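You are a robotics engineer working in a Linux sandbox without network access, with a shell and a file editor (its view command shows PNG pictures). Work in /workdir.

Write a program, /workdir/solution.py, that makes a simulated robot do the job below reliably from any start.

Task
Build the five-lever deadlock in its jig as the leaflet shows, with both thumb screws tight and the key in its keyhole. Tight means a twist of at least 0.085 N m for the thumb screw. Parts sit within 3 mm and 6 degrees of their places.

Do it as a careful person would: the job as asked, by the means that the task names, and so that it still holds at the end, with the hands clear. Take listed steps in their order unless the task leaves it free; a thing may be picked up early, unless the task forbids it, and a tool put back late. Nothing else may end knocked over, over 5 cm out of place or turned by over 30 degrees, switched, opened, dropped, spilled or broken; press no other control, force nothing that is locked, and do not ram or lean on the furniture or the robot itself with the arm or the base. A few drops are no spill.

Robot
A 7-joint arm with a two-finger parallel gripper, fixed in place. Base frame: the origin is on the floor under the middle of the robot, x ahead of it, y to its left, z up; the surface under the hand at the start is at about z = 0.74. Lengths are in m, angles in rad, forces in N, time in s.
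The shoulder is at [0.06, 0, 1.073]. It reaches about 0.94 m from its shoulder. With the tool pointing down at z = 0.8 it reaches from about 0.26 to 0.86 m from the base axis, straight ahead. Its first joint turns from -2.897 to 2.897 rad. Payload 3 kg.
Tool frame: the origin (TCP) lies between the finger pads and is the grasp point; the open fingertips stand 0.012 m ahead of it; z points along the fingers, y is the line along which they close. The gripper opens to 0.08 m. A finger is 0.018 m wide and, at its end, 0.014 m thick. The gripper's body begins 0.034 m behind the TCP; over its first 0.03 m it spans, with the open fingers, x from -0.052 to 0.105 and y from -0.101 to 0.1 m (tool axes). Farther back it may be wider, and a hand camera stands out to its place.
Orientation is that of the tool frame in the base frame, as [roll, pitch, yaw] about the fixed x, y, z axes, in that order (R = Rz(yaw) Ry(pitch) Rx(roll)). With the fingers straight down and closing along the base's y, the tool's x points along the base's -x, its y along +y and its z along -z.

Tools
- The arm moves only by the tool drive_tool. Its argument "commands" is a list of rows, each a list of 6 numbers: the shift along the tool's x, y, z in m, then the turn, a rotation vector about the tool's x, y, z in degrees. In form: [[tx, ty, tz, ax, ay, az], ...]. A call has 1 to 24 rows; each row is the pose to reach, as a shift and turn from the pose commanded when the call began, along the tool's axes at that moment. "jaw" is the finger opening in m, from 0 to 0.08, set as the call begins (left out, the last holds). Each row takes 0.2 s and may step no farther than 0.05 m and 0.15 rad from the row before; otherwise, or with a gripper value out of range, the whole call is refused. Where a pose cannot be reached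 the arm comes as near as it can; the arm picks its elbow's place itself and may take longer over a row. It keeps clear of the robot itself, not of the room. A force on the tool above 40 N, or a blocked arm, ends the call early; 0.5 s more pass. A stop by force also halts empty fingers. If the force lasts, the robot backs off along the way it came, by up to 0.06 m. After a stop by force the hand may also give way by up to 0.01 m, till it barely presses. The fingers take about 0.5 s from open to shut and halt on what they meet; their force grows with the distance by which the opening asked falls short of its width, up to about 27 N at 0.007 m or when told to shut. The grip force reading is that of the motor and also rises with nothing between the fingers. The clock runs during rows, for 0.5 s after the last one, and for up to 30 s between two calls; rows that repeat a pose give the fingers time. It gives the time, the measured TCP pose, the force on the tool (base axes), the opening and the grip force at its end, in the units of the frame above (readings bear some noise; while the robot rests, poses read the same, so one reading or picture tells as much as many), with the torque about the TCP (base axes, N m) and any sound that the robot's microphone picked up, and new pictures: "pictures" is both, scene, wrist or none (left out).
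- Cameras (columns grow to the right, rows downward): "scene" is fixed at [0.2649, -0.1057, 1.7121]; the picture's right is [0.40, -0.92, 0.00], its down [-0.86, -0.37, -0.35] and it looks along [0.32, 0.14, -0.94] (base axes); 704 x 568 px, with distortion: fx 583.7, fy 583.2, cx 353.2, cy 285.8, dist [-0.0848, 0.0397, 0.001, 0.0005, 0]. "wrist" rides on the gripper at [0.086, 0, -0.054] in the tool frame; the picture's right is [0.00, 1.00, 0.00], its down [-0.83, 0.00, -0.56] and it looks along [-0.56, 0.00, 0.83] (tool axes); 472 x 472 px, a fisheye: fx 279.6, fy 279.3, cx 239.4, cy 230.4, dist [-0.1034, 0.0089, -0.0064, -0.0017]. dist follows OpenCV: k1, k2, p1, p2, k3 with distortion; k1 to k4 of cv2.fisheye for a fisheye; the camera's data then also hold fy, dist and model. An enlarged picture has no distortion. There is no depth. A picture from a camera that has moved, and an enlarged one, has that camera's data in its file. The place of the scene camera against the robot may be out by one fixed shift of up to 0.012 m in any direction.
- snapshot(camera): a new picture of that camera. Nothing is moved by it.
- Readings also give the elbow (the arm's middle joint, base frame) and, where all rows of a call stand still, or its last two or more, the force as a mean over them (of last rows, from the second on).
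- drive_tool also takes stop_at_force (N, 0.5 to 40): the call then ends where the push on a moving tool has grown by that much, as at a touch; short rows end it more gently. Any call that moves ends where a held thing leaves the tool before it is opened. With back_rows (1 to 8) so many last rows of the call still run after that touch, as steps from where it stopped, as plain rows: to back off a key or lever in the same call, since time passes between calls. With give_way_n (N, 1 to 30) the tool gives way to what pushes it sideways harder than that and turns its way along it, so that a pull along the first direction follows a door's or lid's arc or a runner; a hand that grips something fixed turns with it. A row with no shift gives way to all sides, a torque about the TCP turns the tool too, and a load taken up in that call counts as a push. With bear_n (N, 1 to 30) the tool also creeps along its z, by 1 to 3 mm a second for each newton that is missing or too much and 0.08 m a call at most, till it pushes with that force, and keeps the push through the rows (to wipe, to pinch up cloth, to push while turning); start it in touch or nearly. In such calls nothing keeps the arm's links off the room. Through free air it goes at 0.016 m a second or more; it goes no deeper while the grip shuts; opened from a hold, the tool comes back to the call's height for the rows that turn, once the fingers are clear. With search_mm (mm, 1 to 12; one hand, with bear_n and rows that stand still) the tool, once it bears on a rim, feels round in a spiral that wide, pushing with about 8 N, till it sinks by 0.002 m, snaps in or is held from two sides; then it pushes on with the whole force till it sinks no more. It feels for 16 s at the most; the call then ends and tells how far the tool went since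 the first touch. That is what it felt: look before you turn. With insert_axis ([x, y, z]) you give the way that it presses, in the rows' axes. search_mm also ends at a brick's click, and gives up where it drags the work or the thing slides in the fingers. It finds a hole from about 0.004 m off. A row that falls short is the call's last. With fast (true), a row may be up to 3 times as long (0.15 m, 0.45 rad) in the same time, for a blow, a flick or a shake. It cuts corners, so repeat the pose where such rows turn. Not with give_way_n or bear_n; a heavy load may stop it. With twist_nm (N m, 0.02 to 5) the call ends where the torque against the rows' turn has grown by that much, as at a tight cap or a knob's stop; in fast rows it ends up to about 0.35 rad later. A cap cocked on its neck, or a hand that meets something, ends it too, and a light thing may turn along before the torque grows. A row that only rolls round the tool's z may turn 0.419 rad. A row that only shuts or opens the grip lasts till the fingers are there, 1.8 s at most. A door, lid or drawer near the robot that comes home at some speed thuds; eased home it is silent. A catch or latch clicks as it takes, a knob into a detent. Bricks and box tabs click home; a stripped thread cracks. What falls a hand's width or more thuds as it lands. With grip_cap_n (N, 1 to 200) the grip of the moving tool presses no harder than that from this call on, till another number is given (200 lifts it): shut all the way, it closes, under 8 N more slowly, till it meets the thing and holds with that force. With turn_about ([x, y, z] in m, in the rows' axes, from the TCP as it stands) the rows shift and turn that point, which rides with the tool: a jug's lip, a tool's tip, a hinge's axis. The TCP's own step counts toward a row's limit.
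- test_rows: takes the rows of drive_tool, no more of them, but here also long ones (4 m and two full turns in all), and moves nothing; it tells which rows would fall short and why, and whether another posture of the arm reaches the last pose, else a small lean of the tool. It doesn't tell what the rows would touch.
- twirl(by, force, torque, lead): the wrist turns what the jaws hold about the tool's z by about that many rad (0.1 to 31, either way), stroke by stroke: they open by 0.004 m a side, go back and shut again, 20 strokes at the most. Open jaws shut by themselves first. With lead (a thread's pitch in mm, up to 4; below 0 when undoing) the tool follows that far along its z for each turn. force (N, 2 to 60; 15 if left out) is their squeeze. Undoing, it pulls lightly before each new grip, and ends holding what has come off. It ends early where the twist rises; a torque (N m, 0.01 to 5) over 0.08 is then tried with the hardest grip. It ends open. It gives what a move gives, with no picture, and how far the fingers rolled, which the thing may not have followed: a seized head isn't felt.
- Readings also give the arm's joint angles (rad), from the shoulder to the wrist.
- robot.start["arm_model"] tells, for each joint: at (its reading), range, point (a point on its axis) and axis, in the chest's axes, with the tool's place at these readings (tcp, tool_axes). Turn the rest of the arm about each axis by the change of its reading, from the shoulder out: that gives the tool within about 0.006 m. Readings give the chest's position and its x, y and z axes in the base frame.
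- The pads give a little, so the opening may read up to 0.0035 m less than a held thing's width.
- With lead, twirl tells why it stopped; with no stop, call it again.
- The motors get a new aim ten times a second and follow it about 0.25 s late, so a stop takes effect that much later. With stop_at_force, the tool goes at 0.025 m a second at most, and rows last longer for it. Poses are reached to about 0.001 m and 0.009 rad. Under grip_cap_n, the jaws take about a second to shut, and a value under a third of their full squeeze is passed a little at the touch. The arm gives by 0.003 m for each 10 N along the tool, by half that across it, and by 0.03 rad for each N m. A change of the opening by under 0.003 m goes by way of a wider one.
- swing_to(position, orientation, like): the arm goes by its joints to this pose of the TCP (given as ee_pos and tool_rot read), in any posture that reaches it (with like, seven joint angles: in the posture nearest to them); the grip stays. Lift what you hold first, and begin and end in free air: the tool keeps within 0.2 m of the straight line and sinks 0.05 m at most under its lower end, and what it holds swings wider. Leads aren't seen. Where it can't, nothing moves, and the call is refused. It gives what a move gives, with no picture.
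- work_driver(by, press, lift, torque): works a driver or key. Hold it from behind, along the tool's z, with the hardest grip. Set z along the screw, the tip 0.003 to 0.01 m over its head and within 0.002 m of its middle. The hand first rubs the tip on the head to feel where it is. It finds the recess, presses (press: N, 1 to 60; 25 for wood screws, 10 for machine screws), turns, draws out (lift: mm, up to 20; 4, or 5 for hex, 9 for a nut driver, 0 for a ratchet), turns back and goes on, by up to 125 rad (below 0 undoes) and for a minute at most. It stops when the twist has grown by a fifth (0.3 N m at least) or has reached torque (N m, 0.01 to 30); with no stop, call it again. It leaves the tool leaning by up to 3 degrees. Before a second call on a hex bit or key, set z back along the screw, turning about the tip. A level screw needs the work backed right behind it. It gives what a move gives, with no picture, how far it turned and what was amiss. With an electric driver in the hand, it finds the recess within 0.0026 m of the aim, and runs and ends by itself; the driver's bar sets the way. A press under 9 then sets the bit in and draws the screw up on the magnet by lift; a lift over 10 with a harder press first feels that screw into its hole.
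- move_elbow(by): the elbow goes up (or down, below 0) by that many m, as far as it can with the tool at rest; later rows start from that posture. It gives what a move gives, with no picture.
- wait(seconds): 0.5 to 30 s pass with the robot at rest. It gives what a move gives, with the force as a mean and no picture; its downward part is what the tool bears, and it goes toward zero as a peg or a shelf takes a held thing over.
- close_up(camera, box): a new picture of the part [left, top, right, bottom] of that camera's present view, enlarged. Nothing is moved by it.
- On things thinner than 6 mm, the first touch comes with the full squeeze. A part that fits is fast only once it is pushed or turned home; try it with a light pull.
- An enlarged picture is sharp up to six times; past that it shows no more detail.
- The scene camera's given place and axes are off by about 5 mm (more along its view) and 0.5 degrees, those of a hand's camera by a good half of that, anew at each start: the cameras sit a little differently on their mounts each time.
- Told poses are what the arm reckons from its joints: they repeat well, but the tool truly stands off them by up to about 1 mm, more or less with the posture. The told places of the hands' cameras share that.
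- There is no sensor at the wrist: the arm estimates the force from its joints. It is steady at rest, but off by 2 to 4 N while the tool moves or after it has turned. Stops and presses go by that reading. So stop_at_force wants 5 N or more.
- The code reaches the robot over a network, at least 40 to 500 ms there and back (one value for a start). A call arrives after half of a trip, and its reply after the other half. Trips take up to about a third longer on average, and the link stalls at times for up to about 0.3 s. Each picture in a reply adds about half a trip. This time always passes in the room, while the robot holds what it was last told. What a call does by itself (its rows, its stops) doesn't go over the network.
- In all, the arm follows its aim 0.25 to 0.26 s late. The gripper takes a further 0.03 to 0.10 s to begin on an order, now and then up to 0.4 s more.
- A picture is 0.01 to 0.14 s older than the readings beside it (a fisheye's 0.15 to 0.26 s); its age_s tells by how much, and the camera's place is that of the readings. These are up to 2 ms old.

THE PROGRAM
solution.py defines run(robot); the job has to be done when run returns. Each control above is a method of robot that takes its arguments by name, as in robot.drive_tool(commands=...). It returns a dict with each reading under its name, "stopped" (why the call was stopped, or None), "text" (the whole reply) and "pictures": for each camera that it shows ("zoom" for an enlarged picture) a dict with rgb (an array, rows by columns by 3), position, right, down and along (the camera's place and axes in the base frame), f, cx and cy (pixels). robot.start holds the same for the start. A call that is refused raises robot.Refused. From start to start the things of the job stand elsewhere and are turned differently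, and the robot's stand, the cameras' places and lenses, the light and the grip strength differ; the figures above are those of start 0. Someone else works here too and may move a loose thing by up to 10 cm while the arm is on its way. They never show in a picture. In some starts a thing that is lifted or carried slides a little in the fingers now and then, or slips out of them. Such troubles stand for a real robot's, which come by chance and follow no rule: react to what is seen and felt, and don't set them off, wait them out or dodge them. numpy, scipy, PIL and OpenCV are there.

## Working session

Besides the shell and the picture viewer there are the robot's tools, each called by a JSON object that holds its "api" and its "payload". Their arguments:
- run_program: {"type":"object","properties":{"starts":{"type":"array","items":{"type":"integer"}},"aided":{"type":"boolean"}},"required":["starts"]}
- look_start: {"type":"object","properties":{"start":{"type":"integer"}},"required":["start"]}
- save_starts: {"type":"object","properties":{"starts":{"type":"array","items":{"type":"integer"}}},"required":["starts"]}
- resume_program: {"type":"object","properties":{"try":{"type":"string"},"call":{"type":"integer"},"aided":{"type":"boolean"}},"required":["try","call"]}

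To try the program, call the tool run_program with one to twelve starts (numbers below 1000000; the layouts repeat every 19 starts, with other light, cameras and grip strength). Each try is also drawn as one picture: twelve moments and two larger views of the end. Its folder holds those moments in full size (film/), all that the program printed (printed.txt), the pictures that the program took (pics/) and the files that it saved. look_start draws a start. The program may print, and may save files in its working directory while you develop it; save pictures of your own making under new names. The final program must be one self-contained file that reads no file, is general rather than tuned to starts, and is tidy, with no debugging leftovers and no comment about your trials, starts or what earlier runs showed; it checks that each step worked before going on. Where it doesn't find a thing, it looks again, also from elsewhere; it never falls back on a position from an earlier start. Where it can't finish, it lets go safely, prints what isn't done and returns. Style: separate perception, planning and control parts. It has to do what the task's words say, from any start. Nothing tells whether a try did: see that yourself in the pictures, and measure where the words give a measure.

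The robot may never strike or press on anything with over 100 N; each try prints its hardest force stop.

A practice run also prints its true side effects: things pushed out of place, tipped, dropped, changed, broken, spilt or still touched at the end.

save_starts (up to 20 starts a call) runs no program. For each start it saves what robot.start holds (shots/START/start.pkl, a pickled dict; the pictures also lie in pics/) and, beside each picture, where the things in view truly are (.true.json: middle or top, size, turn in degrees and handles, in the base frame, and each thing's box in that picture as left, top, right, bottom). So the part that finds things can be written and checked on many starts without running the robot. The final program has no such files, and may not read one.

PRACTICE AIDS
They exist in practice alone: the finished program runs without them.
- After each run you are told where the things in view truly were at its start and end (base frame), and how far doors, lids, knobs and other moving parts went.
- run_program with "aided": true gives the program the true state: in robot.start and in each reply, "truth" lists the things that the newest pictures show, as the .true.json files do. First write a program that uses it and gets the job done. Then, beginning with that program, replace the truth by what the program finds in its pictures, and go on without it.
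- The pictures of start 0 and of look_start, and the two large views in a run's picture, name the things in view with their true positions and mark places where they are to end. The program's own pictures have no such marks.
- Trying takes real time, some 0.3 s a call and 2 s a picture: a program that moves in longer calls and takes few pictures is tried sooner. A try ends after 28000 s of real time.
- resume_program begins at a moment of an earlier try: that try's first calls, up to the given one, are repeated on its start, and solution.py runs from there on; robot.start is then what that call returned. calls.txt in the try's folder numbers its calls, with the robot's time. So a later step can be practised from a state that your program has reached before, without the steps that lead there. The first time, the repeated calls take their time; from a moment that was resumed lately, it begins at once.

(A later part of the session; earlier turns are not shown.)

```bash
cd /workdir && sed -n 1,300p src/d_plan.py
```

```text
# =============================================================================
# Planning
# =============================================================================

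DOWN = frame(np.diag([-1.0, 1.0, -1.0]))
WRIST_MIDDLE = 45.0    # the tool's yaw against the arm's heading with the last joint in mid range
NEEDED_ROOM = 1.2      # between the fingers and what they must not touch
KEY_PLAY = 3.5         # how many degrees the key can lean in its holder
SCREW_GAP = 24.0       # the opening with which the fingers go round a screw's head
STROKE = 160.0         # how many degrees they turn it at a time


class Trouble(Exception):
    """The job cannot go on."""


class Mishap(Exception):
    """Something went amiss that a fresh look and a new try may put right."""


def tool_pose(position, yaw, pointing=-EZ):
    return shift(*position) @ swing(-EZ, pointing) @ turn(EZ, yaw) @ DOWN


def leaning(bearing, degrees):
    """The direction that is so many degrees off straight down, toward that bearing."""
    return apply(turn(EZ, bearing) @ turn(EY, -degrees), -EZ)


def tool_yaw(tool):
    """The tool's yaw, counted so that the wrist can go from any value to any other."""
    middle = heading(tool[:3, 3]) + WRIST_MIDDLE
    return middle + wrap(heading(-(swing(tool[:3, 2], -EZ) @ tool)[:3, 0]) - middle)


def raised(pose, height):
    return shift(z=height) @ pose


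def line(start, end, stride, degrees):
    """Poses on the straight way from start to end, at most that far apart."""
    a, b = (np.r_[pose[:3, 3], tool_yaw(pose), pose[:3, 2]] for pose in (start, end))
    turning = abs(b[3] - a[3]) + 1.5 * angle(a[4:], b[4:])
    count = int(max(np.linalg.norm(b[:3] - a[:3]) / stride, turning / degrees)) + 1
    return [tool_pose(p[:3], p[3], unit(p[4:])) for p in np.linspace(a, b, count + 1)[1:]]


class Kinematics:
    """The arm's postures with the elbow straight up."""

    JOINT_MARGIN = 0.15
    LEAST_ELBOW_BEND = 0.6

    def __init__(self, model, chest, tool):
        self.rest, self.tool = np.array(model["at"]), tool
        self.low, self.high = (np.array(model["range"]) + (self.JOINT_MARGIN, -self.JOINT_MARGIN)).T
        self.low[3] = self.LEAST_ELBOW_BEND
        self.points = apply(chest, 1000 * np.array(model["point"]))
        self.axes = unit(np.array(model["axis"]) @ chest[:3, :3].T)

    def forward(self, joints):
        """The tool's pose, and a point and a direction for each joint."""
        motion, points, axes = np.eye(4), [], []
        for point, axis, change in zip(self.points, self.axes, joints - self.rest):
            points.append(apply(motion, point))
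            axes.append(motion[:3, :3] @ axis)
            rotation = cv2.Rodrigues(axis * change)[0]
            motion = motion @ frame(rotation, point - rotation @ point)
        return motion @ self.tool, np.array(points), np.array(axes)

    def solve(self, tool):
        """Joint angles that reach the pose well inside their ranges, or None."""
        azimuth = heading(tool[:3, 3] - self.points[0])
        joints = np.radians([azimuth, 30, 0, 110, 0, 40, azimuth - tool_yaw(tool)])
        free = [0, 1, 3, 4, 5, 6]
        for _ in range(25):
            pose, points, axes = self.forward(joints)
            miss = step_between(pose, tool) * (1, 1, 1, 300, 300, 300)
            if np.linalg.norm(miss) < 1:
                return joints if np.all((self.low < joints) & (joints < self.high)) else None
            slopes = np.c_[np.cross(axes, pose[:3, 3] - points), 300 * axes][free]
            step = np.linalg.solve(slopes @ slopes.T + 30 * np.eye(6), slopes @ miss)
            joints[free] += step / max(1, np.abs(step).max() / 0.5)
        return None


class World:
    """What is known of the things round the jig."""

    AMPLE = 6.0           # more room than this makes no difference
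    HAND_MARGIN = 3.0     # the hand's body keeps that much farther off than the fingers

    def __init__(self, kinematics):
        self.kinematics = kinematics
        self.station = self.leaflet = None
        self.sightings, self.built, self.tried_grips = {}, [], []

    def place(self, x, y, z=0.0):
        return apply(self.station, (x, y, z))

    @property
    def facing(self):
        """The tool yaw at which the hand camera looks toward the leaflet."""
        return heading(self.station[:3, 1])

    def base_of(self, part):
        """The thing whose pose tells where this part belongs."""
        if part in (LOCK_CASE, BOLT_KEEP):
            return Thing(JIG, self.station)
        return self.sightings[COVER_PLATE if part.shape in (SCREW, KEY) else LOCK_CASE]

    def seat(self, part):
        base = self.base_of(part)
        return shift(*base.pose[:2, 3], self.station[2, 3]) @ turn(EZ, heading(base.pose[:3, 0])) @ part.seat

    def offset(self, part):
        """How far from its seat the part was seen, in the seat's axes."""
        return apply(inverse(self.seat(part)), self.sightings[part].middle) - part.shape.middle

    def hangs_on_pivot(self, plate):
        off = inverse(self.seat(plate)) @ self.sightings[plate].pose
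        return np.linalg.norm(off[:2, 3]) < 2 and off[2, 3] < plate.fall and separation(off, np.eye(4))[1] < 25

    def is_seated(self, part, highest=1.3):
        seat, seen = self.seat(part), self.sightings[part]
        *aside, above = self.offset(part)
        turned = 0 if part.round else separation(seat, seen.pose)[1]
        return np.linalg.norm(aside) < 2.5 and -2 < above < highest and seen.tilt < 3 + highest and turned < 5

    def scenery(self, *without):
        """The things that may bear or hide a part."""
        return [*[Thing(shape, self.station) for shape in (BENCH, JIG, TRAYS)], *self.cutouts(*without)]

    def cutouts(self, *without):
        """The things that could be mistaken for a part."""
        return [self.leaflet, *[seen for part, seen in self.sightings.items() if part not in without]]

    def obstacles(self, *without):
        return [Thing(NEIGHBOURS, self.station), Thing(LEAFLET, self.leaflet.pose @ shift(y=-6)),
                *self.scenery(*without)]

    def vacant(self, part, poses):
        """Those of these poses in the station at which the part would meet no other."""
        things = [Thing(part.shape, self.station @ pose) for pose in poses]
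        return [thing.pose for thing in things if all(other.clearance(thing, 4) >= 4 for other in self.cutouts(part))]

    def room(self, tool, gap, things, load=None, out_of_reach=-np.inf):
        """The room that each thing leaves to the hand, and to its load (a Thing in the tool frame)."""
        bodies = [(Thing(fingers(round(gap)), tool), 0), (Thing(HAND, tool), self.HAND_MARGIN)]
        if load:
            bodies.append((Thing(load.shape, tool @ load.pose), 0))
        joints = self.kinematics.solve(tool)
        if joints is not None:
            bodies.append((Thing(WRIST, shift(*self.kinematics.forward(joints)[1][5])), self.HAND_MARGIN))
        elif out_of_reach < 0:
            return np.full(len(things), out_of_reach)
        most = out_of_reach if joints is None else self.AMPLE
        return np.array([min(thing.clearance(body, margin + most) - margin for body, margin in bodies)
                         for thing in things])


def lifted(world, tool, gap, load, height):
    """The tool pose, raised if need be till fingers and load are that high above the jig."""
    lowest = min(Thing(fingers(round(gap)), tool).bottom, Thing(HAND, tool).bottom,
                 Thing(load.shape, tool @ load.pose).bottom if load else np.inf)
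    return raised(tool, max(world.station[2, 3] + height - lowest, 0))


CARRY_HEIGHTS = 40, 60, 85, 130


def plan_route(world, start, end, gap, load=None, without=()):
    """Corners of a free way: up, across and down, drawing back from the leaflets if need be."""
    things = world.obstacles(*without)

    def drawn_back(tool):
        x, y, z = apply(inverse(world.station), tool[:3, 3])
        return frame(tool[:3, :3], world.place(np.clip(x, -170, 170), min(y, 0), z))

    def drawn_in(tool):
        return frame(tool[:3, :3], world.place(*apply(inverse(world.station), tool[:3, 3]) * (0.85, 1, 1)))

    def room(corners):
        return min(world.room(tool, gap, things, load, out_of_reach=0.5).min()
                   for a, b in zip(corners, corners[1:]) for tool in line(a, b, 20, 10))

    routes = []
    for height, detours in product(CARRY_HEIGHTS, ([], [drawn_back], [drawn_in, drawn_back])):
        up, over = (lifted(world, tool, gap, load, height) for tool in (start, end))
        corners = [up, *[detour(up) for detour in detours], *[detour(over) for detour in detours[::-1]], over]
        routes.append((room(corners), [*corners, end]))
        if routes[-1][0] >= world.AMPLE - 1:
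            break
    best_room, corners = max(routes, key=lambda route: route[0])
    if best_room < 0:
        raise Mishap("there is no free way for the hand")
    return corners


def viewpoint(point, yaw, mount, distance, slant, lean=0):
    """The tool pose at which the hand camera sees the point from that far and slant degrees off the vertical.

    The fingers point away from the robot by lean degrees, which lengthens the reach.
    """
    eye = point + distance * apply(turn(EZ, yaw) @ turn(EY, -slant), EZ)
    return tool_pose(eye, yaw, leaning(heading(point), lean)) @ shift(*-mount[:3, 3])


def plan_views(world, point, mount, turned, distance):
    """Two free tool poses from which the hand camera sees the point from different sides."""
    stances = (0, 27, 0), (40, 27, 0), (0, 32, 10), (20, 40, 18), (100, 27, 0), (40, 48, 26), (100, 48, 26)
    things, tools = world.obstacles(), []
    for side in (-1, 1):
        options = (viewpoint(point, world.facing + swerve + side * 45, mount, distance + back, slant, lean)
                   for back, slant, lean in stances for swerve in (turned, turned / 2, 0, -side * 20))
        tools += [next((tool for tool in options if world.room(tool, 80, things).min() >= world.AMPLE), None)]
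    return [tool for tool in tools if tool is not None]


@dataclass(eq=False)
class Transfer:
    """grip: the tool's pose in the part's frame; the part is let go by fall above goal."""

    part: Part
    pinch: Pinch
    grip: np.ndarray
    source: np.ndarray
    goal: np.ndarray
    cost: float
    opening: float = 0.0
    fall: float = 0.0
    blockers: tuple = ()

    @property
    def release_gap(self):
        return self.pinch.width + 6


def is_free(transfer):
    return transfer is not None and not transfer.blockers


def approach(tool):
    """The way up that passes between the open fingers."""
    return unit(EZ - tool[:3, 1] * tool[2, 1])


def grips(pinch, pose):
    """Tool poses in the frame of a part that lies at pose. A slanted hand holds with its pads' lower corner."""
    pointing = EY if pinch.axis[2] else -EZ
    for closing, tilt, skew in product((pinch.axis, -pinch.axis), pinch.tilts, pinch.skews):
        square = frame(np.column_stack([np.cross(closing, pointing), closing, pointing]), pinch.point)
        grip = square @ turn(EX, skew) @ turn(EY, tilt)
        slope, _, steepness = (pose @ grip)[2, :3]
        if steepness < -0.55:
            aside = np.clip(15 * slope, -4.5, 4.5) if tilt else 0
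            corner = abs(slope) * (PAD_HALF_WIDTH - abs(aside)) if tilt else 0
            lower_side = abs(np.sin(np.radians(skew))) * pinch.width / 2
            yield grip @ shift(aside, 0, (corner - pinch.depth) / steepness + lower_side - FINGERTIP)


def bite(pinch, grip):
    """How far behind the fingertips the part is held, on the side where that is less."""
    return FINGERTIP - apply(inverse(grip), pinch.point)[2] - abs(grip[:3, 2] @ pinch.axis) * pinch.width / 2


def spins(part, pose):
    """The poses that come to the same for this part; a round part that lies has its y axis level."""
    if not part.round:
        return [pose]
    level = pose @ turn(EZ, heading(pose[2, :2]))
    return [level @ turn(EZ, d) for d in range(0, 360, 20 if abs(pose[2, 2]) > 0.95 else 180)]


def least_fall(world, tool, gap, things, longest, out_of_reach=-np.inf):
    """By how much the tool has to stay above this pose for the fingers to open freely; None if by too much."""
    fall = 0.0
    while fall <= longest:
        lack = NEEDED_ROOM - world.room(raised(tool, fall), gap, things, out_of_reach=out_of_reach).min()
        if lack <= 0:
            return fall
        fall += max(lack, 0.2)
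    return None


class TransferPlanner:
    """Finds the easiest way to take a part from source to one of some goals."""

    SOFT_TOUCH = 2.2    # room is measured with the fingers that much higher, as they may brush what the part lies on
    SHORTLIST = 12

    def __init__(self, world, part, source):
        self.world, self.part, self.source = world, part, source
        self.things = np.array(world.obstacles(part))
        loose = {seen: other for other, seen in world.sightings.items() if other not in world.built}
        self.owners = np.array([loose.get(thing) for thing in self.things])
        self.fixed = np.array([owner in (None, LEVER_KEY) for owner in self.owners])
        self.picks = {}
```

```bash
cd /workdir && sed -n 301,562p src/d_plan.py; cat src/e_control.py
```

```text
    def best(self, goals, longest_fall, final=False):
        feasible = {}
        for transfer in sorted(self._candidates(goals, final), key=lambda candidate: candidate.cost):
            if id(transfer.grip) not in feasible and self._assess(transfer, longest_fall, final):
                feasible[id(transfer.grip)] = transfer
            if sum(not option.blockers for option in feasible.values()) >= self.SHORTLIST:
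                break
        return min(feasible.values(), key=lambda option: option.cost, default=None)

    def _candidates(self, goals, final):
        part = self.part
        sources = spins(part, self.source)
        sources = sources[:(len(sources) + 1) // 2]
        if part is LEVER_KEY:
            sources += [sources[0] @ turn(EY, lean) for lean in (KEY_PLAY, -KEY_PLAY)]
        for (rank, pinch), source in product(enumerate(part.pinches), sources):
            for grip in grips(pinch, source) if pinch.final or not final else ():
                if bite(pinch, grip) < 1:
                    continue
                cost = (3 * rank if pinch.final else self._weakness(pinch, grip)) + self._strain(source @ grip)
                cost += sum(8 for tool in self.world.tried_grips if max(separation(tool, source @ grip)) < 6)
                for k, goal in enumerate(goals):
                    for spun in spins(part, goal):
                        if (spun @ grip)[2, 2] < -0.3:
                            yield Transfer(part, pinch, grip, source, spun, cost + 0.2 * k + self._strain(spun @ grip))

    def _weakness(self, pinch, grip):
        off_centre = np.linalg.norm((pinch.point - self.part.shape.middle)[:2])
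        return 6 + 30 * abs(grip[2, 1]) + 0.15 * off_centre + 6 * max(3.5 - bite(pinch, grip), 0)

    @staticmethod
    def _strain(tool):
        """Grows with the hand's lean, with the wrist's roll, and as the hand camera sinks toward the bench."""
        roll = tool_yaw(tool) - heading(tool[:3, 3]) - 20
        return (angle(tool[:3, 2], -EZ) / 25) ** 2 + (roll / 100) ** 2 + 40 * min(tool[2, 0], 0) ** 4

    def _pick_room(self, tool, width):
        """The opening that leaves most room, and that room."""
        key = tool.round(2).tobytes()
        if key not in self.picks:
            options = []
            for spare in (14, 9, 5):
                things = [*self.things, Thing(self.part.shape, self.source)]
                *room, own = np.min([self.world.room(shift(*back * approach(tool)) @ tool, width + spare, things)
                                     for back in (self.SOFT_TOUCH, 20)], axis=0)
                room = np.array([min(room[0], own), *room[1:]])
                options.append((width + spare, room))
                if room.min() >= spare / 2 - 2 or room.min() < -8:
                    break
            self.picks[key] = max(options, key=lambda option: option[1].min().round(1))
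        return self.picks[key]

    def _assess(self, transfer, longest_fall, final):
        """Fills in the transfer's details; False if something fixed is in its way."""
        transfer.opening, pick_room = self._pick_room(transfer.source @ transfer.grip, transfer.pinch.width)
        lack = max(NEEDED_ROOM - pick_room[self.fixed].min(), 0)
        if lack > (0 if final else NEEDED_ROOM):
            return False
        tool, gap = transfer.goal @ transfer.grip, transfer.release_gap
        transfer.fall = least_fall(self.world, tool, gap, self.things[self.fixed], longest_fall)
        if transfer.fall is None:
            return False
        release_room = self.world.room(raised(tool, transfer.fall), gap, self.things)
        landed = Thing(self.part.shape, transfer.goal)
        landing_room = [self.world.AMPLE if fixed else thing.clearance(landed, self.world.AMPLE)
                        for thing, fixed in zip(self.things, self.fixed)]
        room = np.min([pick_room, release_room, landing_room], axis=0)
        transfer.blockers = tuple(self.owners[(room < 1.5) & ~self.fixed])
        transfer.cost += 20 * len(transfer.blockers) + 25 * lack + 0.3 * transfer.fall
        transfer.cost += 0.5 * (self.world.AMPLE - np.clip([pick_room, release_room], 0, self.world.AMPLE)).sum()
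        return True


def parking_spot(world, part, now):
    """The free place on the bench in front of the jig that is nearest to where the part is now."""
    wanted = part.shape.radius + 35
    others = [thing for thing in world.scenery(part) if thing.shape is not BENCH]
    spots = [world.place(x, y, BENCH_TOP) for x in range(-200, 201, 25) for y in range(-240, -99, 20)]
    spots = [spot for spot in spots if np.linalg.norm(spot[:2]) > 420 and np.linalg.norm(spot - now) > 25]
    return min(spots, key=lambda spot: (-min(thing.distance(spot[None], wanted) for thing in others),
                                        np.linalg.norm(spot - now) + 3 * max(np.linalg.norm(spot[:2]) - 620, 0)))


def free_rests(world, part):
    """For each rest on the tray: the free poses in which a plate can lie on it."""
    if part is COVER_PLATE:
        rests = [shift(x, y + 31, REST_TOP) @ turn(EZ, 90) for x, y in LEVER_RESTS if y < 50]
    else:
        rests = [shift(x, y, REST_TOP) for x, y in LEVER_RESTS]
    return [world.vacant(part, [rest @ turn(EZ, yaw) @ shift(-part.shape.middle[0]) for yaw in (0, 180)])
            for rest in rests]


def free_props(world, lever):
    """The same for a lever that leans upside down on a rest or a tray's corner, half the way to being turned over."""
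    def propped(height):
        slope = np.degrees(np.arcsin(height / 16.2))
        return turn(EX, 180 - slope) @ shift(-lever.shape.middle[0], -4.2, -LEVER_THICKNESS)

    props = [[shift(x, y, REST_TOP) @ turn(EZ, yaw) @ shift(y=REST_HALF_WIDTH) @ propped(REST_TOP - TRAY_TOP)
              for yaw in (0, 180)] for x, y in LEVER_RESTS]
    props += [[shift(x, TRAY_FRONT, TRAY_TOP) @ turn(EZ, 180 + side * yaw) @ propped(TRAY_TOP - BENCH_TOP)
               for yaw in (30, 45, 60)] for span in TRAY_SPANS for x, side in zip(span, (-1, 1))]
    return [world.vacant(lever, poses) for poses in props]


def brink_poses(world, seen):
    """Poses over a tray's front edge, from which the bolt topples by a quarter turn toward its underside."""
    roll, poses = 180 if seen.tilt > 135 else 90 * np.sign(seen.pose[2, 1]), []
    for x, yaw in product((-150, 180), (0, 180)):
        attitude = turn(EZ, yaw) @ turn(EX, roll)
        low, high = Thing(seen.shape, attitude).box
        if attitude[1, 2] > -0.5:
            poses.append(world.station @ shift(x, TRAY_FRONT + 5 - high[1], TRAY_TOP - low[2]) @ attitude)
    return poses


def bench_poses(seen, spot, tilt):
    """Poses at this spot in which the part is righted but for that tilt, from which it can topple into place."""
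    axes, poses = [unit(np.cross(seen.pose[:3, 2], EZ))], []
    if seen.tilt > 150:
        axes = [sign * seen.pose[:3, k] for k in (0, 1) for sign in (1, -1)]
    for axis, yaw in product(axes, (0, 45, -45, 90, -90, 135, -135, 180)):
        attitude = turn(EZ, yaw) @ turn(axis, seen.tilt - tilt) @ frame(seen.pose[:3, :3]) @ shift(*-seen.shape.middle)
        poses.append(raised(shift(*spot) @ attitude, -Thing(seen.shape, attitude).bottom))
    return poses


class ParkingPlanner:
    """Finds a transfer to a rest or to the free bench; the part is righted as far as the hand can do it in one go."""

    TOPPLING_TILTS = 55, 70, 78

    def __init__(self, world, part, source):
        self.world, self.part, self.seen = world, part, Thing(part.shape, source)
        self.planner = TransferPlanner(world, part, source)

    def best(self, wanted_next):
        world, part, tilt = self.world, self.part, self.seen.tilt
        if part.shape in (SCREW, KEY):
            return self._onto_bench(*[0] * part.round, 90, 110, tilt, insertable=wanted_next)
        if part is DEAD_BOLT and tilt > 60:
            return self.planner.best(brink_poses(world, self.seen), 3) or self._onto_bench(tilt)
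        if part in (LOCK_CASE, BOLT_KEEP, DEAD_BOLT):
            return self._onto_bench(0, 20, 35, 90, 110, 120, tilt)
        if tilt < 100:
            return (self._onto_nearest(free_rests(world, part), self._goes_in_from, 0 if wanted_next else 90)
                    or self._onto_bench(0, 12, 30, *self.TOPPLING_TILTS))
        return (self._onto_bench(*self.TOPPLING_TILTS)
                or self._onto_nearest(free_props(world, part), self._turns_over_from) or self._onto_bench(180, tilt))

    def _goes_in_from(self, pose):
        return is_free(plan_insertion(self.world, self.part, pose))

    def _turns_over_from(self, pose):
        return ParkingPlanner(self.world, self.part, pose)._onto_bench(*self.TOPPLING_TILTS[1:])

    def _onto_nearest(self, places, leads_on, least_way=0):
        def way_to(goals):
            return np.linalg.norm(apply(goals[0], self.part.shape.middle) - self.seen.middle)

        for goals in sorted(filter(None, places), key=way_to):
            transfer = self.planner.best(goals, 3) if way_to(goals) >= least_way else None
            if is_free(transfer) and leads_on(transfer.goal):
                return transfer
        return None

    def _onto_bench(self, *tilts_left, insertable=False):
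        spot = parking_spot(self.world, self.part, self.seen.middle)
        for tilt in (tilt for tilt in tilts_left if tilt < self.seen.tilt + 15):
            goals = bench_poses(self.seen, spot, tilt)
            if insertable and tilt == 90:
                goals = [goal for goal in goals if plan_insertion(self.world, self.part, goal)] or goals
            transfer = self.planner.best(goals, 16 if tilt in self.TOPPLING_TILTS else 8)
            if transfer:
                return transfer
        return None


def plan_insertion(world, part, source):
    return TransferPlanner(world, part, source).best([world.seat(part)], part.fall, final=True)


@dataclass(eq=False)
class Push:
    """The shut fingers go through the tool poses of path, which should bring the part to goal."""

    part: Part
    path: list
    goal: np.ndarray


def fingertips_at(point, yaw, pointing=-EZ):
    """The tool pose at which the shut fingers stand on the point."""
    tool = tool_pose(point, yaw, pointing)
    corners = apply(tool, fingers(0).corners)
    return shift(*point - corners[corners[:, 2] < corners[:, 2].min() + 0.1].mean(0)) @ tool


def plan_throw(world):
    """Slides the bolt out by its stump, which the levers' gates take only at the full throw."""
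    seat, behind_stump = world.seat(DEAD_BOLT), -6 - PAD_HALF_WIDTH
    stations = np.linspace(world.offset(DEAD_BOLT)[0] - 3, 0.8, 4)[[0, 1, 2, 3, 3]]
    return Push(DEAD_BOLT, [fingertips_at(apply(seat, (behind_stump + x, -5, 8)), world.facing + 90) for x in stations],
                seat)


def plan_press(world, plate):
    """Wiggles a plate that hangs on its pins down to its seat."""
    seat, spot = world.seat(plate), (21, 0, LEVER_THICKNESS)
    start, end = apply(world.sightings[plate].pose, spot) + 4 * EZ, apply(seat, spot) - 1.5 * EZ
    points = np.linspace(start, end, int((start[2] - end[2]) / 1.2) + 3)
    points[1:-1] += np.outer(1.5 * (-1) ** np.arange(len(points) - 2), seat[:3, 1])
    return Push(plate, [fingertips_at(point, world.facing + 90) for point in points], seat)


def free_run(thing, way, others, longest):
    """How far the thing can slide that way before its lowest part meets another."""
    hull = apply(thing.pose, thing.shape.hull)
    feet = hull[hull[:, 2] < thing.bottom + 1.5] + 2 * EZ
    room = np.array([min(other.distance(feet + s * way, 0.5) for other in others) for s in range(longest)])
    return np.argmax(np.r_[room < room[0] - 0.5, True])


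def is_far(thing):
    """Whether the arm has to lean the hand to reach it."""
    return np.linalg.norm(thing.middle[:2]) > 790


def touches(seen):
    """Tool poses at which the shut fingers rest on the thing, in its middle or on its near side."""
    outward = heading(seen.middle)
    for share, lean, yaw in product((0, 0.3), (0, 15, 28, 34, 40, 45), (0, 90, 45, -45)):
        spot = seen.middle - share * seen.shape.radius * leaning(outward, 90)
        tool = fingertips_at(np.r_[spot[:2], seen.box[1][2]], outward + yaw, leaning(outward, lean))
        for _ in range(5):
            tool = raised(tool, -seen.clearance(Thing(fingers(0), tool), 5))
        yield tool


def plan_drag(world, part):
    """Bears on a part that is hard to grip and drags it toward the robot, or some other free way; or gives None."""
    seen, things = world.sightings[part], world.obstacles(part)
    ways = [leaning(world.facing + bearing, 90) for bearing in range(0, 360, 15)]
    runs = [way * free_run(seen, way, things, 60) for way in ways if way @ seen.middle < 0 or not is_far(seen)]
    tools = [tool for tool in touches(seen) if world.room(tool, 0, things).min() > 0.5]
    for run in sorted(runs, key=seen.middle.dot):
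        steps = [shift(*share * run) for share in np.linspace(0, 1, int(np.linalg.norm(run) / 4) + 1)]
        for tool in tools if len(steps) > 3 else ():
            if world.room(steps[-1] @ raised(tool, 10), 0, things).min() > 0.5:
                path = [raised(tool, 3), tool, *[step @ raised(tool, -3) for step in steps]]
                return Push(part, path, steps[-1] @ seen.pose)
    return None


def plan_twirl(world, screw):
    """The lowest tool pose over the screw at which the open fingers can go all the way round."""
    middle = apply(world.seat(screw), screw.pinches[0].point)
    tools = [tool_pose(middle + 6 * EZ, heading(middle) + yaw) for yaw in np.linspace(100, 100 - STROKE, 9)]
    falls = [least_fall(world, tool, SCREW_GAP, world.obstacles(screw), 6) for tool in tools]
    return raised(tools[0], max(6 if fall is None else fall for fall in falls))


# =============================================================================
# Control
# =============================================================================


class Bump(Mishap):
    """The arm was stopped by a force."""


class Arm:
    """Moves the tool. pose is where it was measured, aim where the last command should bring it in free air."""

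    ROWS_PER_CALL = 20
    LEARNING = np.array([0.5, 0.5, 0.5, 0.2, 0.2, 0.2])    # the share of a miss that the next move makes up for
    TOUCH = 1.3                                            # a larger miss than this means that the tool is held up
    FIRM = 6.0                                             # and with this one it pushes with about 12 N

    def __init__(self, robot):
        self.robot, self.shut = robot, False
        self._note(robot.start)
        chest = frame(np.array(robot.start["chest axes"]).T, 1000 * np.array(robot.start["chest position"]))
        self.kinematics = Kinematics(robot.start["arm_model"], chest, self.pose)

    def _note(self, reply, aim=None):
        rotation = Rotation.from_euler("xyz", reply["tool_rot"]).as_matrix()
        self.pose = frame(rotation, 1000 * np.array(reply["ee_pos"]))
        self.force, self.joints = np.array(reply["contact_force"]), np.array(reply["joint angles"])
        self.gap = 1000 * reply["finger_gap"]
        self.aim = self.pose if aim is None or reply["stopped"] else aim
        miss = step_between(self.aim, self.pose)
        self.held_up = miss[2] > self.TOUCH
        if not self.held_up:
            self.aim = nudged(self.aim, self.LEARNING * miss)
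        return reply

    def _call(self, control, aim=None, **arguments):
        try:
            return self._note(control(**arguments), aim)
        except self.robot.Refused as refusal:
            raise Mishap(str(refusal)) from None

    def drive(self, poses, rest=1, gap=None, **options):
        """One row for each pose, then some at rest."""
        poses = [*poses, *[poses[-1]] * rest]
        if gap is not None:
            options["jaw"], self.shut = float(np.clip(gap, 0, 80)) / 1000, gap == 0
        for first in range(0, len(poses), self.ROWS_PER_CALL):
            batch = poses[first:first + self.ROWS_PER_CALL]
            steps = [step_between(np.eye(4), inverse(self.aim) @ pose) for pose in batch]
            rows = [[*(step[:3] / 1000).tolist(), *np.degrees(step[3:]).tolist()] for step in steps]
            stopped = self._call(self.robot.drive_tool, batch[-1], commands=rows, **options)["stopped"]
            if stopped:
                raise (Bump if "force" in stopped else Mishap)(stopped)

    def move(self, *corners, stride=35.0, **options):
        legs = zip((self.aim, *corners), corners)
        self.drive([pose for start, end in legs for pose in line(start, end, stride, 7.5)], **options)

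    def ease_to(self, target, stride=2.5):
        """Goes there step by step; False if something holds the tool up on the way."""
        for pose in line(self.aim, target, stride, 5):
            try:
                self.drive([pose])
            except Bump:
                return False
            if self.held_up:
                return False
        return True

    def feel_way_to(self, target):
        """Lowers the tool; where a slope holds it up, it goes the way that the slope pushes it."""
        free = self.force
        for _ in range(3):
            arrived = self.ease_to(target, 2)
            push = (self.force - free) * (1, 1, 0)
            if arrived or np.linalg.norm(push) < 3 or self.pose[2, 3] < target[2, 3] + 1:
                return
            aside = shift(*0.6 * unit(push))
            target = aside @ target
            self.drive([aside @ self.pose])

    def push_along(self, path):
        """Goes through these poses till something resists firmly, then takes the push off."""
        for pose in path:
            self.drive([pose])
            self.aim = pose
            if separation(self.pose, pose)[0] > self.FIRM:
                break
        self.drive([shift(*2 * unit(path[0][:3, 3] - path[-1][:3, 3])) @ self.pose])

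    def settle(self, target, tolerance=0.35):
        """Makes up for what friction has left undone of a move."""
        for _ in range(5):
            if separation(self.pose, target)[0] < tolerance or not self.ease_to(target):
                break

    def relax(self):
        """Takes the push off whatever holds the tool up."""
        if self.held_up:
            self.drive([self.pose])

    def set_gap(self, gap):
        self.drive([self.aim], rest=3, gap=gap)

    def roll(self, tool, start, end, gap):
        """Sets the gap, then rolls round the z axis of this pose from one angle to another."""
        angles = np.linspace(start, end, int(abs(end - start) / 21) + 2)
        self.drive([self.aim] * 3 + [tool @ turn(EZ, d) for d in angles], gap=gap)

    def straighten_elbow(self):
        joints = self.kinematics.solve(self.aim)
        if joints is not None:
            angles = Rotation.from_matrix(self.aim[:3, :3]).as_euler("xyz")
            self._call(self.robot.swing_to, position=(self.aim[:3, 3] / 1000).tolist(), orientation=angles.tolist(),
                       like=joints.tolist())

    def twirl(self, most_turns, torque, lead):
        """Turns what stands between the fingers. Gives how many turns they made, and whether the torque was met."""
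        reply = self._call(self.robot.twirl, by=2 * np.pi * most_turns, force=20, torque=torque, lead=lead)
        return reply["fingers rolled"] / (2 * np.pi), "torque asked for" in (reply["stopped"] or "")


class Cameras:
    """Takes enlarged pictures and turns them into views. mount is the hand camera's pose in the tool frame."""

    def __init__(self, robot, arm):
        self.robot, self.arm = robot, arm
        self.lenses = robot.start["pictures"]
        self.mount = inverse(arm.pose) @ camera_pose(self.lenses["wrist"])
        self.bench_colour = 1.0

    def _enlarge(self, camera, box):
        height, width = self.lenses[camera]["rgb"].shape[:2]
        box = np.clip(np.round(box), [0, 0, 40, 40], [width - 41, height - 41, width - 1, height - 1])
        return self.robot.close_up(camera=camera, box=box.astype(int).tolist())["pictures"]["zoom"]

    def overview(self):
        picture = self._enlarge("scene", [0, 0, np.inf, np.inf])
        return View(picture, camera_pose(picture), bench_colour(picture["rgb"]))

    def look(self, point, radius):
        """What the hand camera shows within radius of the point."""
        lens = self.lenses["wrist"]
        matrix = np.array([[lens["f"], 0, lens["cx"]], [0, lens["fy"], lens["cy"]], [0, 0, 1]])
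        rim = apply(inverse(self.arm.pose @ self.mount), point) + radius * np.array([EX, -EX, EY, -EY])
        pixels = cv2.fisheye.projectPoints(rim[None], np.zeros(3), np.zeros(3), matrix, np.array(lens["dist"]))[0][0]
        picture = self._enlarge("wrist", [*pixels.min(0), *pixels.max(0)])
        tool = self.arm.pose
        hand = Thing(fingers(round(self.arm.gap)), tool), Thing(PALM, tool)
        return View(picture, tool @ self.mount, self.bench_colour, tool, hand)

    def look_at_pads(self):
        views = [self.look(apply(self.arm.pose, (0, y, 3)), 22) for y in (-46, 46)]
        for view in views:
            view.hand = ()
        return views
```

```bash
cd /workdir && cat src/f_job.py
```

```text
# =============================================================================
# The job
# =============================================================================


class Displaced(Mishap):
    """What has been built is not seen where it should be."""


class Scout:
    """Moves the hand about the station to look, and keeps the world up to date."""

    CERTAIN = 0.55   # the quality of a sighting that ends a search
    FOUND = 0.42     # the least that is believed after a close look
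    LIKELY = 0.3     # the least that is worth a close look

    def __init__(self, arm, cameras, world):
        self.arm, self.cameras, self.world = arm, cameras, world

    def travel(self, tool, gap=None, load=None, without=()):
        corners = plan_route(self.world, self.arm.aim, tool, gap or self.arm.gap, load, without)
        self.arm.move(*corners, gap=gap, rest=2, stride=25 if load else 40)

    def stand_back(self):
        self.travel(tool_pose(self.world.place(0, -80, 260), self.world.facing), gap=80)

    def tend_elbow(self):
        if abs(self.arm.joints[2]) > 0.5:
            self.stand_back()
            if abs(self.arm.joints[2]) > 0.3:
                self.arm.straighten_elbow()

    def find_station(self):
        """By the scene camera; the arm steps aside if it hides too much."""
        arm = self.arm
        high = raised(arm.pose, max(BENCH_HEIGHT + 360 - arm.pose[2, 3], 0))
        arm.move(high, gap=80)
        for aside in (0, 35, 70, 35, 0, -35, -70):
            arm.move(turn(EZ, aside) @ high)
            self.world.station = find_station(self.cameras.overview())
            if self.world.station is not None:
                self.world.leaflet = Thing(LEAFLET, self.world.station @ shift(0, 170, BENCH_TOP))
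                arm.move(turn(EZ, aside / 2) @ high, high, tool_pose(self.world.place(0, -40, 350), self.world.facing))
                return
        raise Trouble("the jig cannot be found")

    def calibrate(self):
        """Finds the jig exactly, and how the hand camera and the fingers truly sit on the wrist."""
        world, cameras = self.world, self.cameras
        for turned in (0, -20, 20):
            self.tend_elbow()
            self.travel(viewpoint(world.place(15, 0), world.facing + turned, cameras.mount, 300, 15))
            cameras.bench_colour = bench_colour(cameras.look(world.place(15, 0), 220).rgb)
            offset = find_pads(cameras.look_at_pads())
            if offset is not None:
                cameras.mount = shift(*-offset) @ cameras.mount
            view = cameras.look(world.place(15, 0), 125)
            world.station = find_jig(view, world.station)
            middle, views = world.place(15, 0), []
            for yaw in (-90, 0, 160, 90):
                self.travel(viewpoint(middle, heading(middle) + yaw + turned / 2, cameras.mount, 210, 22))
                views.append(cameras.look(middle, 100))
            jig, correction = calibrate(world.station, views)
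            NOTE("jig", jig, views, self)
            if jig.edges > 0.55 and jig.faces > 0.7:
                cameras.mount = cameras.mount @ correction
                offset = find_pads(cameras.look_at_pads())
                NOTE(f"offset {offset} z {jig.pose[2, 3]:.1f}")
                if offset is not None and np.linalg.norm(offset * (1, 1, 0.3)) < 1.5:
                    world.station, cameras.mount = raised(jig.pose, offset[2]), shift(z=-offset[2]) @ cameras.mount
                    return
        raise Trouble("the hand camera cannot make out the jig")

    def seek(self, part, views, plane, half_size, tumbled):
        """Searches a level rectangle. A part that has tumbled may also lie on top of others."""
        world, found = self.world, []
        for uncovered in ([], [other for other in world.sightings if other.shape is not part.shape])[:1 + tumbled]:
            chart = Chart(views, plane, half_size, world.cutouts(*uncovered))
            if part is LEVER_KEY:
                holder = world.station @ shift(*KEY_HOLDER, TRAY_TOP)
                found.append(fit(KEY, holder, chart.views_of(holder[:3, 3], 40), world.scenery(),
                                 slack((2, 2, 1), (2, 2, 5)), 4))
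                if found[-1].quality > 0.4:
                    break
            found.append(search(part, chart, world.scenery(), tumbled=tumbled))
            NOTE(("survey " if len(views) > 2 else "around ") + part.name, found[-1], chart.views_of(found[-1].middle, 30)[:2], self)
            if found[-1].quality > self.CERTAIN:
                break
        return best_of(found)

    def survey(self, tumbled=False):
        """Looks for all loose parts from high up, first for those that lie as usual."""
        world, views = self.world, []
        for x in (-200, 0, 200):
            self.travel(tool_pose(world.place(0.8 * x, 0, 330), world.facing), gap=80)
            views += [self.cameras.look(world.place(x, y), 135) for y in (-190, 0, 190)]
        world.leaflet = find_leaflet(views, world.station) or world.leaflet
        world.sightings = {part: world.sightings[part] for part in world.built}
        rounds = [(False, self.CERTAIN), (True, self.LIKELY)] if tumbled else [(False, self.LIKELY)]
        for (tumbles, least), part in product(rounds, EASIEST_TO_SEE_FIRST):
            if part not in world.sightings:
                found = self.seek(part, views, world.station @ shift(z=-4), (350, 300), tumbles)
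                if found.quality > least:
                    world.sightings[part] = found

    def views_of(self, point, radius, turned=0, distance=175):
        tools = plan_views(self.world, point, self.cameras.mount, turned, distance)
        views = []
        for tool in sorted(tools, key=lambda tool: separation(self.arm.pose, tool)[1]):
            self.travel(tool, gap=80)
            views.append(self.cameras.look(point, radius))
        return views

    def inspect(self, part, turned=0):
        """A close look from two sides at where the part is thought to be."""
        world, last = self.world, self.world.sightings[part]
        views = self.views_of(last.middle, part.shape.radius + 14, turned)
        if not views:
            return None
        chart = Chart(views, shift(*last.middle[:2], last.bottom), [part.shape.radius + 25] * 2)
        found = search(part, chart, world.scenery(part), [last.pose])
        found = fit(part.shape, found.pose, views, world.scenery(part), slack((2, 2, 2), (4, 4, 4)), 2)
        NOTE("inspect " + part.name, found, views, self)
        if found.tilt < 2.5 and part is not LEVER_KEY:
            found = found.levelled()
        return found if found.quality * above_ground(found, world.scenery(), views[0]) > self.FOUND else None

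    def look_around(self, part):
        """Searches within a hand's span of where the part was last seen."""
        world = self.world
        middle = np.r_[world.sightings.pop(part).middle[:2], world.station[2, 3] - 4]
        views = self.views_of(middle, part.shape.radius + 105, distance=290)
        found = views and self.seek(part, views, shift(*middle), [part.shape.radius + 115] * 2, tumbled=True)
        if found and found.quality > self.LIKELY:
            world.sightings[part] = found

    def locate(self, part):
        """Finds the part exactly, searching ever more widely if it is not where it was."""
        for widening, turned in enumerate((0, 30, -30, 60)):
            if widening == 1 and part in self.world.sightings:
                self.look_around(part)
            elif widening:
                self.survey(tumbled=widening > 1)
            found = part in self.world.sightings and self.inspect(part, turned)
            if found:
                self.world.sightings[part] = found
                return
        raise Trouble(f"the {part.name} cannot be found")


class Fitter:
    """Handles the parts. While one is in the fingers, held is that part in the tool frame."""

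    CLEARLY_SEEN = 0.35    # the share of a part's edges that a single view has to bear out

    def __init__(self, arm, cameras, world, travel):
        self.arm, self.cameras, self.world, self.travel = arm, cameras, world, travel
        self.transfer = self.held = None
        self.refusals = Counter()

    def check_hold(self):
        """Sees how the part sits in the fingers; gives how far it has slid since the last look."""
        part, before = self.transfer.part, self.held
        view = self.cameras.look(apply(self.arm.pose, before.middle), part.shape.radius + 8)
        found = find_in_hand(before, view, self.world.scenery(part))
        NOTE("in hand " + part.name, Sighting(part.shape, view.tool @ found.pose, found.edges, found.faces), [view], self, view.tool @ before.pose, view.tool)
        if found.edges < self.CLEARLY_SEEN:
            raise Mishap(f"the {part.name} does not sit in the fingers as it should")
        self.held = found
        return np.linalg.norm(found.pose[:3, 3] - before.pose[:3, 3])

    def pick(self, transfer):
        arm, world, part = self.arm, self.world, transfer.part
        seen, up = world.sightings[part], approach(transfer.source @ transfer.grip)
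        world.tried_grips.append(transfer.source @ transfer.grip)
        self.travel(shift(*30 * up) @ transfer.source @ transfer.grip, gap=transfer.opening)
        view = self.cameras.look(seen.middle, part.shape.radius + 8)
        now = fit(part.shape, seen.pose, [view], world.scenery(part), slack((2, 2, 0.1), (0.1, 0.1, 2)), 4)
        NOTE("hover " + part.name, now, [view], self, seen.pose, view.tool)
        if now.edges < self.CLEARLY_SEEN or np.linalg.norm(now.middle - seen.middle) > 3:
            raise Mishap(f"the {part.name} is no longer where it was")
        source = shift(*now.middle - seen.middle) @ transfer.source
        tool = source @ transfer.grip
        arm.move(shift(*20 * up) @ tool, rest=0)
        if arm.ease_to(shift(*3 * up) @ tool, 4) and arm.ease_to(tool, 1.2):
            arm.settle(tool, 0.6)
        if separation(arm.pose, tool)[0] > 2:
            raise Mishap(f"the fingers cannot get at the {part.name}")
        arm.relax()
        self.transfer, self.held = transfer, Thing(part.shape, inverse(arm.pose) @ source)
        arm.set_gap(0)
        NOTE("gripped", None, [], self, tool)
        if abs(arm.gap - transfer.pinch.width + 1.2) > 3:
            raise Mishap(f"the fingers have missed the {part.name}")
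        self.try_lightly(up)
        arm.move(shift(*20 * up) @ arm.aim, stride=6, rest=2)
        self.check_hold()

    def try_lightly(self, up):
        """Begins the lift with a light pull, and lets go of a part that does not come along."""
        arm, part, start = self.arm, self.transfer.part, self.arm.pose
        arm.move(shift(*6 * up) @ start, stride=3.5)
        if separation(arm.pose, start)[0] < 1.8:
            self.refusals[part] += 1
            arm.aim = shift(*6 * up) @ start
            arm.move(start)
            self.let_go(self.transfer.source)
            raise (Mishap if self.refusals[part] < 3 else Trouble)(f"the {part.name} is stuck fast")

    def let_go(self, pose):
        """Opens the fingers and draws them back. The part is expected to come to rest at pose."""
        arm, transfer = self.arm, self.transfer
        self.world.sightings[transfer.part] = Sighting(transfer.part.shape, pose)
        self.transfer = self.held = None
        arm.relax()
        arm.set_gap(max(transfer.release_gap, arm.gap + 6))
        arm.move(shift(*25 * approach(arm.aim)) @ arm.aim, stride=8, rest=0)

    def set_down(self, tool):
        """Carries the part to this tool pose, or till it rests on something above it, and lets go."""
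        self.travel(raised(tool, 20), load=self.held, without=[self.transfer.part])
        self.arm.ease_to(tool)
        self.let_go(self.arm.pose @ self.held.pose)

    def set_aside(self, transfer):
        self.pick(transfer)
        tool = transfer.goal @ inverse(self.held.pose)
        self.set_down(raised(tool, self.least_fall(tool, transfer.fall + 3) - 0.5))

    def least_fall(self, tool, longest):
        world, part = self.world, self.transfer.part
        fall = least_fall(world, tool, self.transfer.release_gap, world.obstacles(part), longest, world.AMPLE)
        if fall is None:
            raise Mishap(f"the {part.name} sits too awkwardly in the fingers")
        return fall

    def line_up(self):
        """The tool pose that seats the held part, by a picture from here of what it goes into."""
        world, part = self.world, self.transfer.part
        base = world.base_of(part)
        view = self.cameras.look(base.middle, base.shape.radius + 5)
        others = [thing for thing in world.cutouts(part) if thing is not base]
        others.append(Thing(part.shape, view.tool @ self.held.pose))
        seen = fit(base.shape, base.pose, [view], others, slack((1.5, 1.5, 0.3), (0.1, 0.1, 0.4)), 3)
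        NOTE("base", seen, [view], self, base.pose, view.tool)
        if seen.edges < 0.7 * self.CLEARLY_SEEN:
            raise Displaced(f"the place for the {part.name} is not where it was")
        return seen.pose @ inverse(base.pose) @ self.transfer.goal @ inverse(self.held.pose)

    def insert(self, transfer):
        arm, part = self.arm, transfer.part
        self.pick(transfer)
        self.travel(raised(transfer.goal, part.entry + 8) @ inverse(self.held.pose), load=self.held, without=[part])
        self.check_hold()
        for nudge in (0, 0, 0.7, -0.7, 1.4, -1.4):
            tool = self.line_up()
            tool = shift(*nudge * unit(np.cross(tool[:3, 1], EZ))) @ tool
            fall = min(self.least_fall(tool, part.fall + 1.5), part.fall + 0.3)
            arm.ease_to(raised(tool, part.entry + 4), 4)
            arm.ease_to(raised(tool, part.entry + 1))
            arm.settle(raised(tool, part.entry + 1))
            NOTE("above", None, [], self, tool)
            arm.feel_way_to(raised(tool, fall))
            NOTE(f"down {fall:.1f} {arm.held_up}", None, [], self, tool)
            height = arm.pose[2, 3] - tool[2, 3]
            arm.relax()
            slid = self.check_hold()
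            if height < part.fall + 0.7 and (slid < 1.2 or part.entry - height > 6 + slid):
                self.let_go(transfer.goal)
                return
            arm.move(raised(arm.aim, part.entry + 8 - height), stride=5, rest=2)
            self.check_hold()
        raise Mishap(f"the {part.name} does not go in")

    def push(self, push):
        arm = self.arm
        self.travel(raised(push.path[0], 20), gap=1)
        arm.ease_to(push.path[0], 4)
        if separation(arm.pose, push.path[0])[0] > 3:
            raise Mishap(f"the fingers cannot get at the {push.part.name}")
        arm.push_along(push.path)
        self.world.sightings[push.part] = Sighting(push.part.shape, push.goal)
        arm.move(raised(arm.aim, 30), stride=8, rest=0)

    def recover(self):
        """After a mishap: a part still held goes back to where it came from, and the hand draws off."""
        arm, transfer = self.arm, self.transfer
        if transfer and arm.gap < 0.3 * transfer.pinch.width - 1:
            fallen = arm.pose @ self.held.pose
            self.world.sightings[transfer.part] = Sighting(transfer.part.shape, raised(fallen, transfer.source[2, 3] - fallen[2, 3]))
            self.transfer = self.held = None
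        if not self.transfer:
            if arm.shut:
                arm.set_gap(arm.gap + 6)
            arm.move(shift(*25 * approach(arm.aim)) @ arm.aim, stride=8)
        elif separation(arm.pose, transfer.source @ transfer.grip)[0] < 8:
            self.let_go(transfer.source)
        else:
            self.set_down(raised(transfer.source @ transfer.grip, 0.5))


class Screwer:
    """Turns a thumb screw that stands in its hole."""

    PITCH = 0.8
    TORQUE = 0.12    # N m, safely above the 0.085 that counts as tight
    RUN_UP = 1.2     # the wrist feels the seat only if the screw comes to it running freely, so it starts that high

    def __init__(self, arm, world, travel):
        self.arm, self.world, self.travel = arm, world, travel

    def strokes(self, tool, descent):
        """Turns the screw under the tool as far as takes it down by descent, or up if that is below zero."""
        arm, degrees = self.arm, 360 * abs(descent) / self.PITCH
        count = int(degrees / STROKE) + 1
        forth, back = (0, SCREW_GAP) if descent > 0 else (SCREW_GAP, 0)
        for _ in range(count):
            arm.settle(tool, 0.7)
            arm.roll(tool, 0, degrees / count, forth)
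            arm.roll(tool, degrees / count, 0, back)
        arm.set_gap(SCREW_GAP)

    def tighten(self, screw, height):
        """Turns the screw down from that height above its seat. True if the torque was felt.

        Should that have been a false stop, the last strokes go the rest of the way, till the fingers slip.
        """
        arm, tool = self.arm, plan_twirl(self.world, screw)
        self.travel(raised(tool, 18), gap=SCREW_GAP)
        if not arm.ease_to(tool, 4):
            raise Mishap(f"the fingers cannot get at the {screw.name}")
        self.strokes(tool, height - self.RUN_UP)
        turns, felt = arm.twirl(3, self.TORQUE, self.PITCH)
        NOTE(f"twirl h{height:.2f} {turns * self.PITCH:.2f} {felt}", None, [], self, tool)
        arm.move(raised(arm.aim, 12), raised(tool, 12), gap=SCREW_GAP, stride=6)
        if arm.ease_to(tool, 4):
            self.strokes(tool, max(self.RUN_UP - turns * self.PITCH, 0) + 0.3)
        arm.move(raised(tool, 25), stride=8, rest=0)
        return felt


class Job:
    TRIES = 24

    def __init__(self, robot):
        self.arm = Arm(robot)
        self.cameras, self.world = Cameras(robot, self.arm), World(self.arm.kinematics)
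        self.scout = Scout(self.arm, self.cameras, self.world)
        self.fitter = Fitter(self.arm, self.cameras, self.world, self.scout.travel)
        self.screwer = Screwer(self.arm, self.world, self.scout.travel)
        self.torque_felt, self.presses = {screw: [] for screw in THUMB_SCREWS}, Counter()

    def plan(self, part):
        """The next step toward seating the part: it goes in, or it or a thing in its way is set aside."""
        world = self.world
        if part in (*STACK, SPACER_PLATE) and world.hangs_on_pivot(part) and self.presses[part] < 3:
            self.presses[part] += 1
            return self.fitter.push, plan_press(world, part)
        transfer = plan_insertion(world, part, world.sightings[part].pose)
        if is_free(transfer):
            return self.fitter.insert, transfer
        for _ in range(3):
            mover = transfer.blockers[0] if transfer else part
            if mover is not part:
                self.scout.locate(mover)
            transfer = ParkingPlanner(world, mover, world.sightings[mover].pose).best(mover is part)
            if not transfer or is_free(transfer):
                break
        strained = is_free(transfer) and transfer.cost > 40 and is_far(world.sightings[mover])
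        drag = (strained or not is_free(transfer)) and plan_drag(world, mover)
        if drag:
            return self.fitter.push, drag
        if is_free(transfer):
            return self.fitter.set_aside, transfer
        raise Mishap(f"the hand cannot get at the {mover.name}")

    def advance_screw(self, screw):
        """The same for a screw that stands in its hole."""
        world, felt = self.world, self.torque_felt[screw]
        down = bool(felt) and world.is_seated(screw)
        if down and (felt[-1] or len(felt) >= 3):
            return True
        felt.append(self.screwer.tighten(screw, 0.4 if down else world.offset(screw)[2]))
        world.sightings[screw] = Sighting(SCREW, world.seat(screw))
        return False

    def advance(self, part):
        """Looks at the part and takes the step that it needs; True once it needs none."""
        self.scout.tend_elbow()
        self.scout.locate(part)
        if part.round and self.world.is_seated(part, part.fall):
            return self.advance_screw(part)
        if not self.world.is_seated(part):
            action, plan = self.plan(part)
            action(plan)
        elif part is DEAD_BOLT and self.world.offset(part)[0] < -0.6:
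            self.fitter.push(plan_throw(self.world))
        else:
            return True
        return False

    def mount(self, part):
        for _ in range(self.TRIES):
            try:
                if self.advance(part):
                    NOTE("seat " + part.name, self.world.sightings[part], [], self, self.world.seat(part), self.world.station)
                    self.world.built.append(part)
                    return
            except Mishap as mishap:
                NOTE(f"MISHAP {mishap}")
                self.make_safe()
                if isinstance(mishap, Displaced) and BOLT_KEEP in self.world.built:
                    self.restore(COVER_PLATE if COVER_PLATE in self.world.built else LOCK_CASE)
        raise Trouble(f"the {part.name} will not go in")

    def restore(self, part):
        """Looks at a part again that has been built, and puts it back if it has left its seat."""
        world = self.world
        contents = [other for other in world.built if part is LOCK_CASE and other not in (LOCK_CASE, BOLT_KEEP)]
        world.built = [other for other in world.built if other not in (part, *contents)]
        for other in contents:
            del world.sightings[other]
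        self.mount(part)
        world.built += contents
        world.sightings.update({other: Sighting(other.shape, world.seat(other)) for other in contents})

    def make_safe(self):
        for _ in range(3):
            with suppress(Mishap):
                self.fitter.recover()
                return
        raise Trouble("the hand cannot be got free")

    def build(self):
        self.scout.find_station()
        self.scout.calibrate()
        self.scout.survey()
        for part in LEAFLET_ORDER:
            self.mount(part)
        self.scout.stand_back()

    def give_up(self, reason):
        print(f"Stopped: {reason}.")
        if self.world.station is not None:
            with suppress(Trouble, Mishap):
                self.make_safe()
                self.scout.stand_back()

    def report(self):
        missing = [part.name for part in LEAFLET_ORDER if part not in self.world.built]
        print(f"Not fitted: {', '.join(missing)}." if missing else "The lock is built.")
        for screw, felt in self.torque_felt.items():
            if screw in self.world.built and not felt[-1]:
                print(f"The {screw.name} is down and turned as hard as the fingers can, but its torque was not felt.")


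def run(robot):
    job = Job(robot)
    try:
        job.build()
    except (Trouble, Mishap) as reason:
        job.give_up(reason)
    job.report()
```

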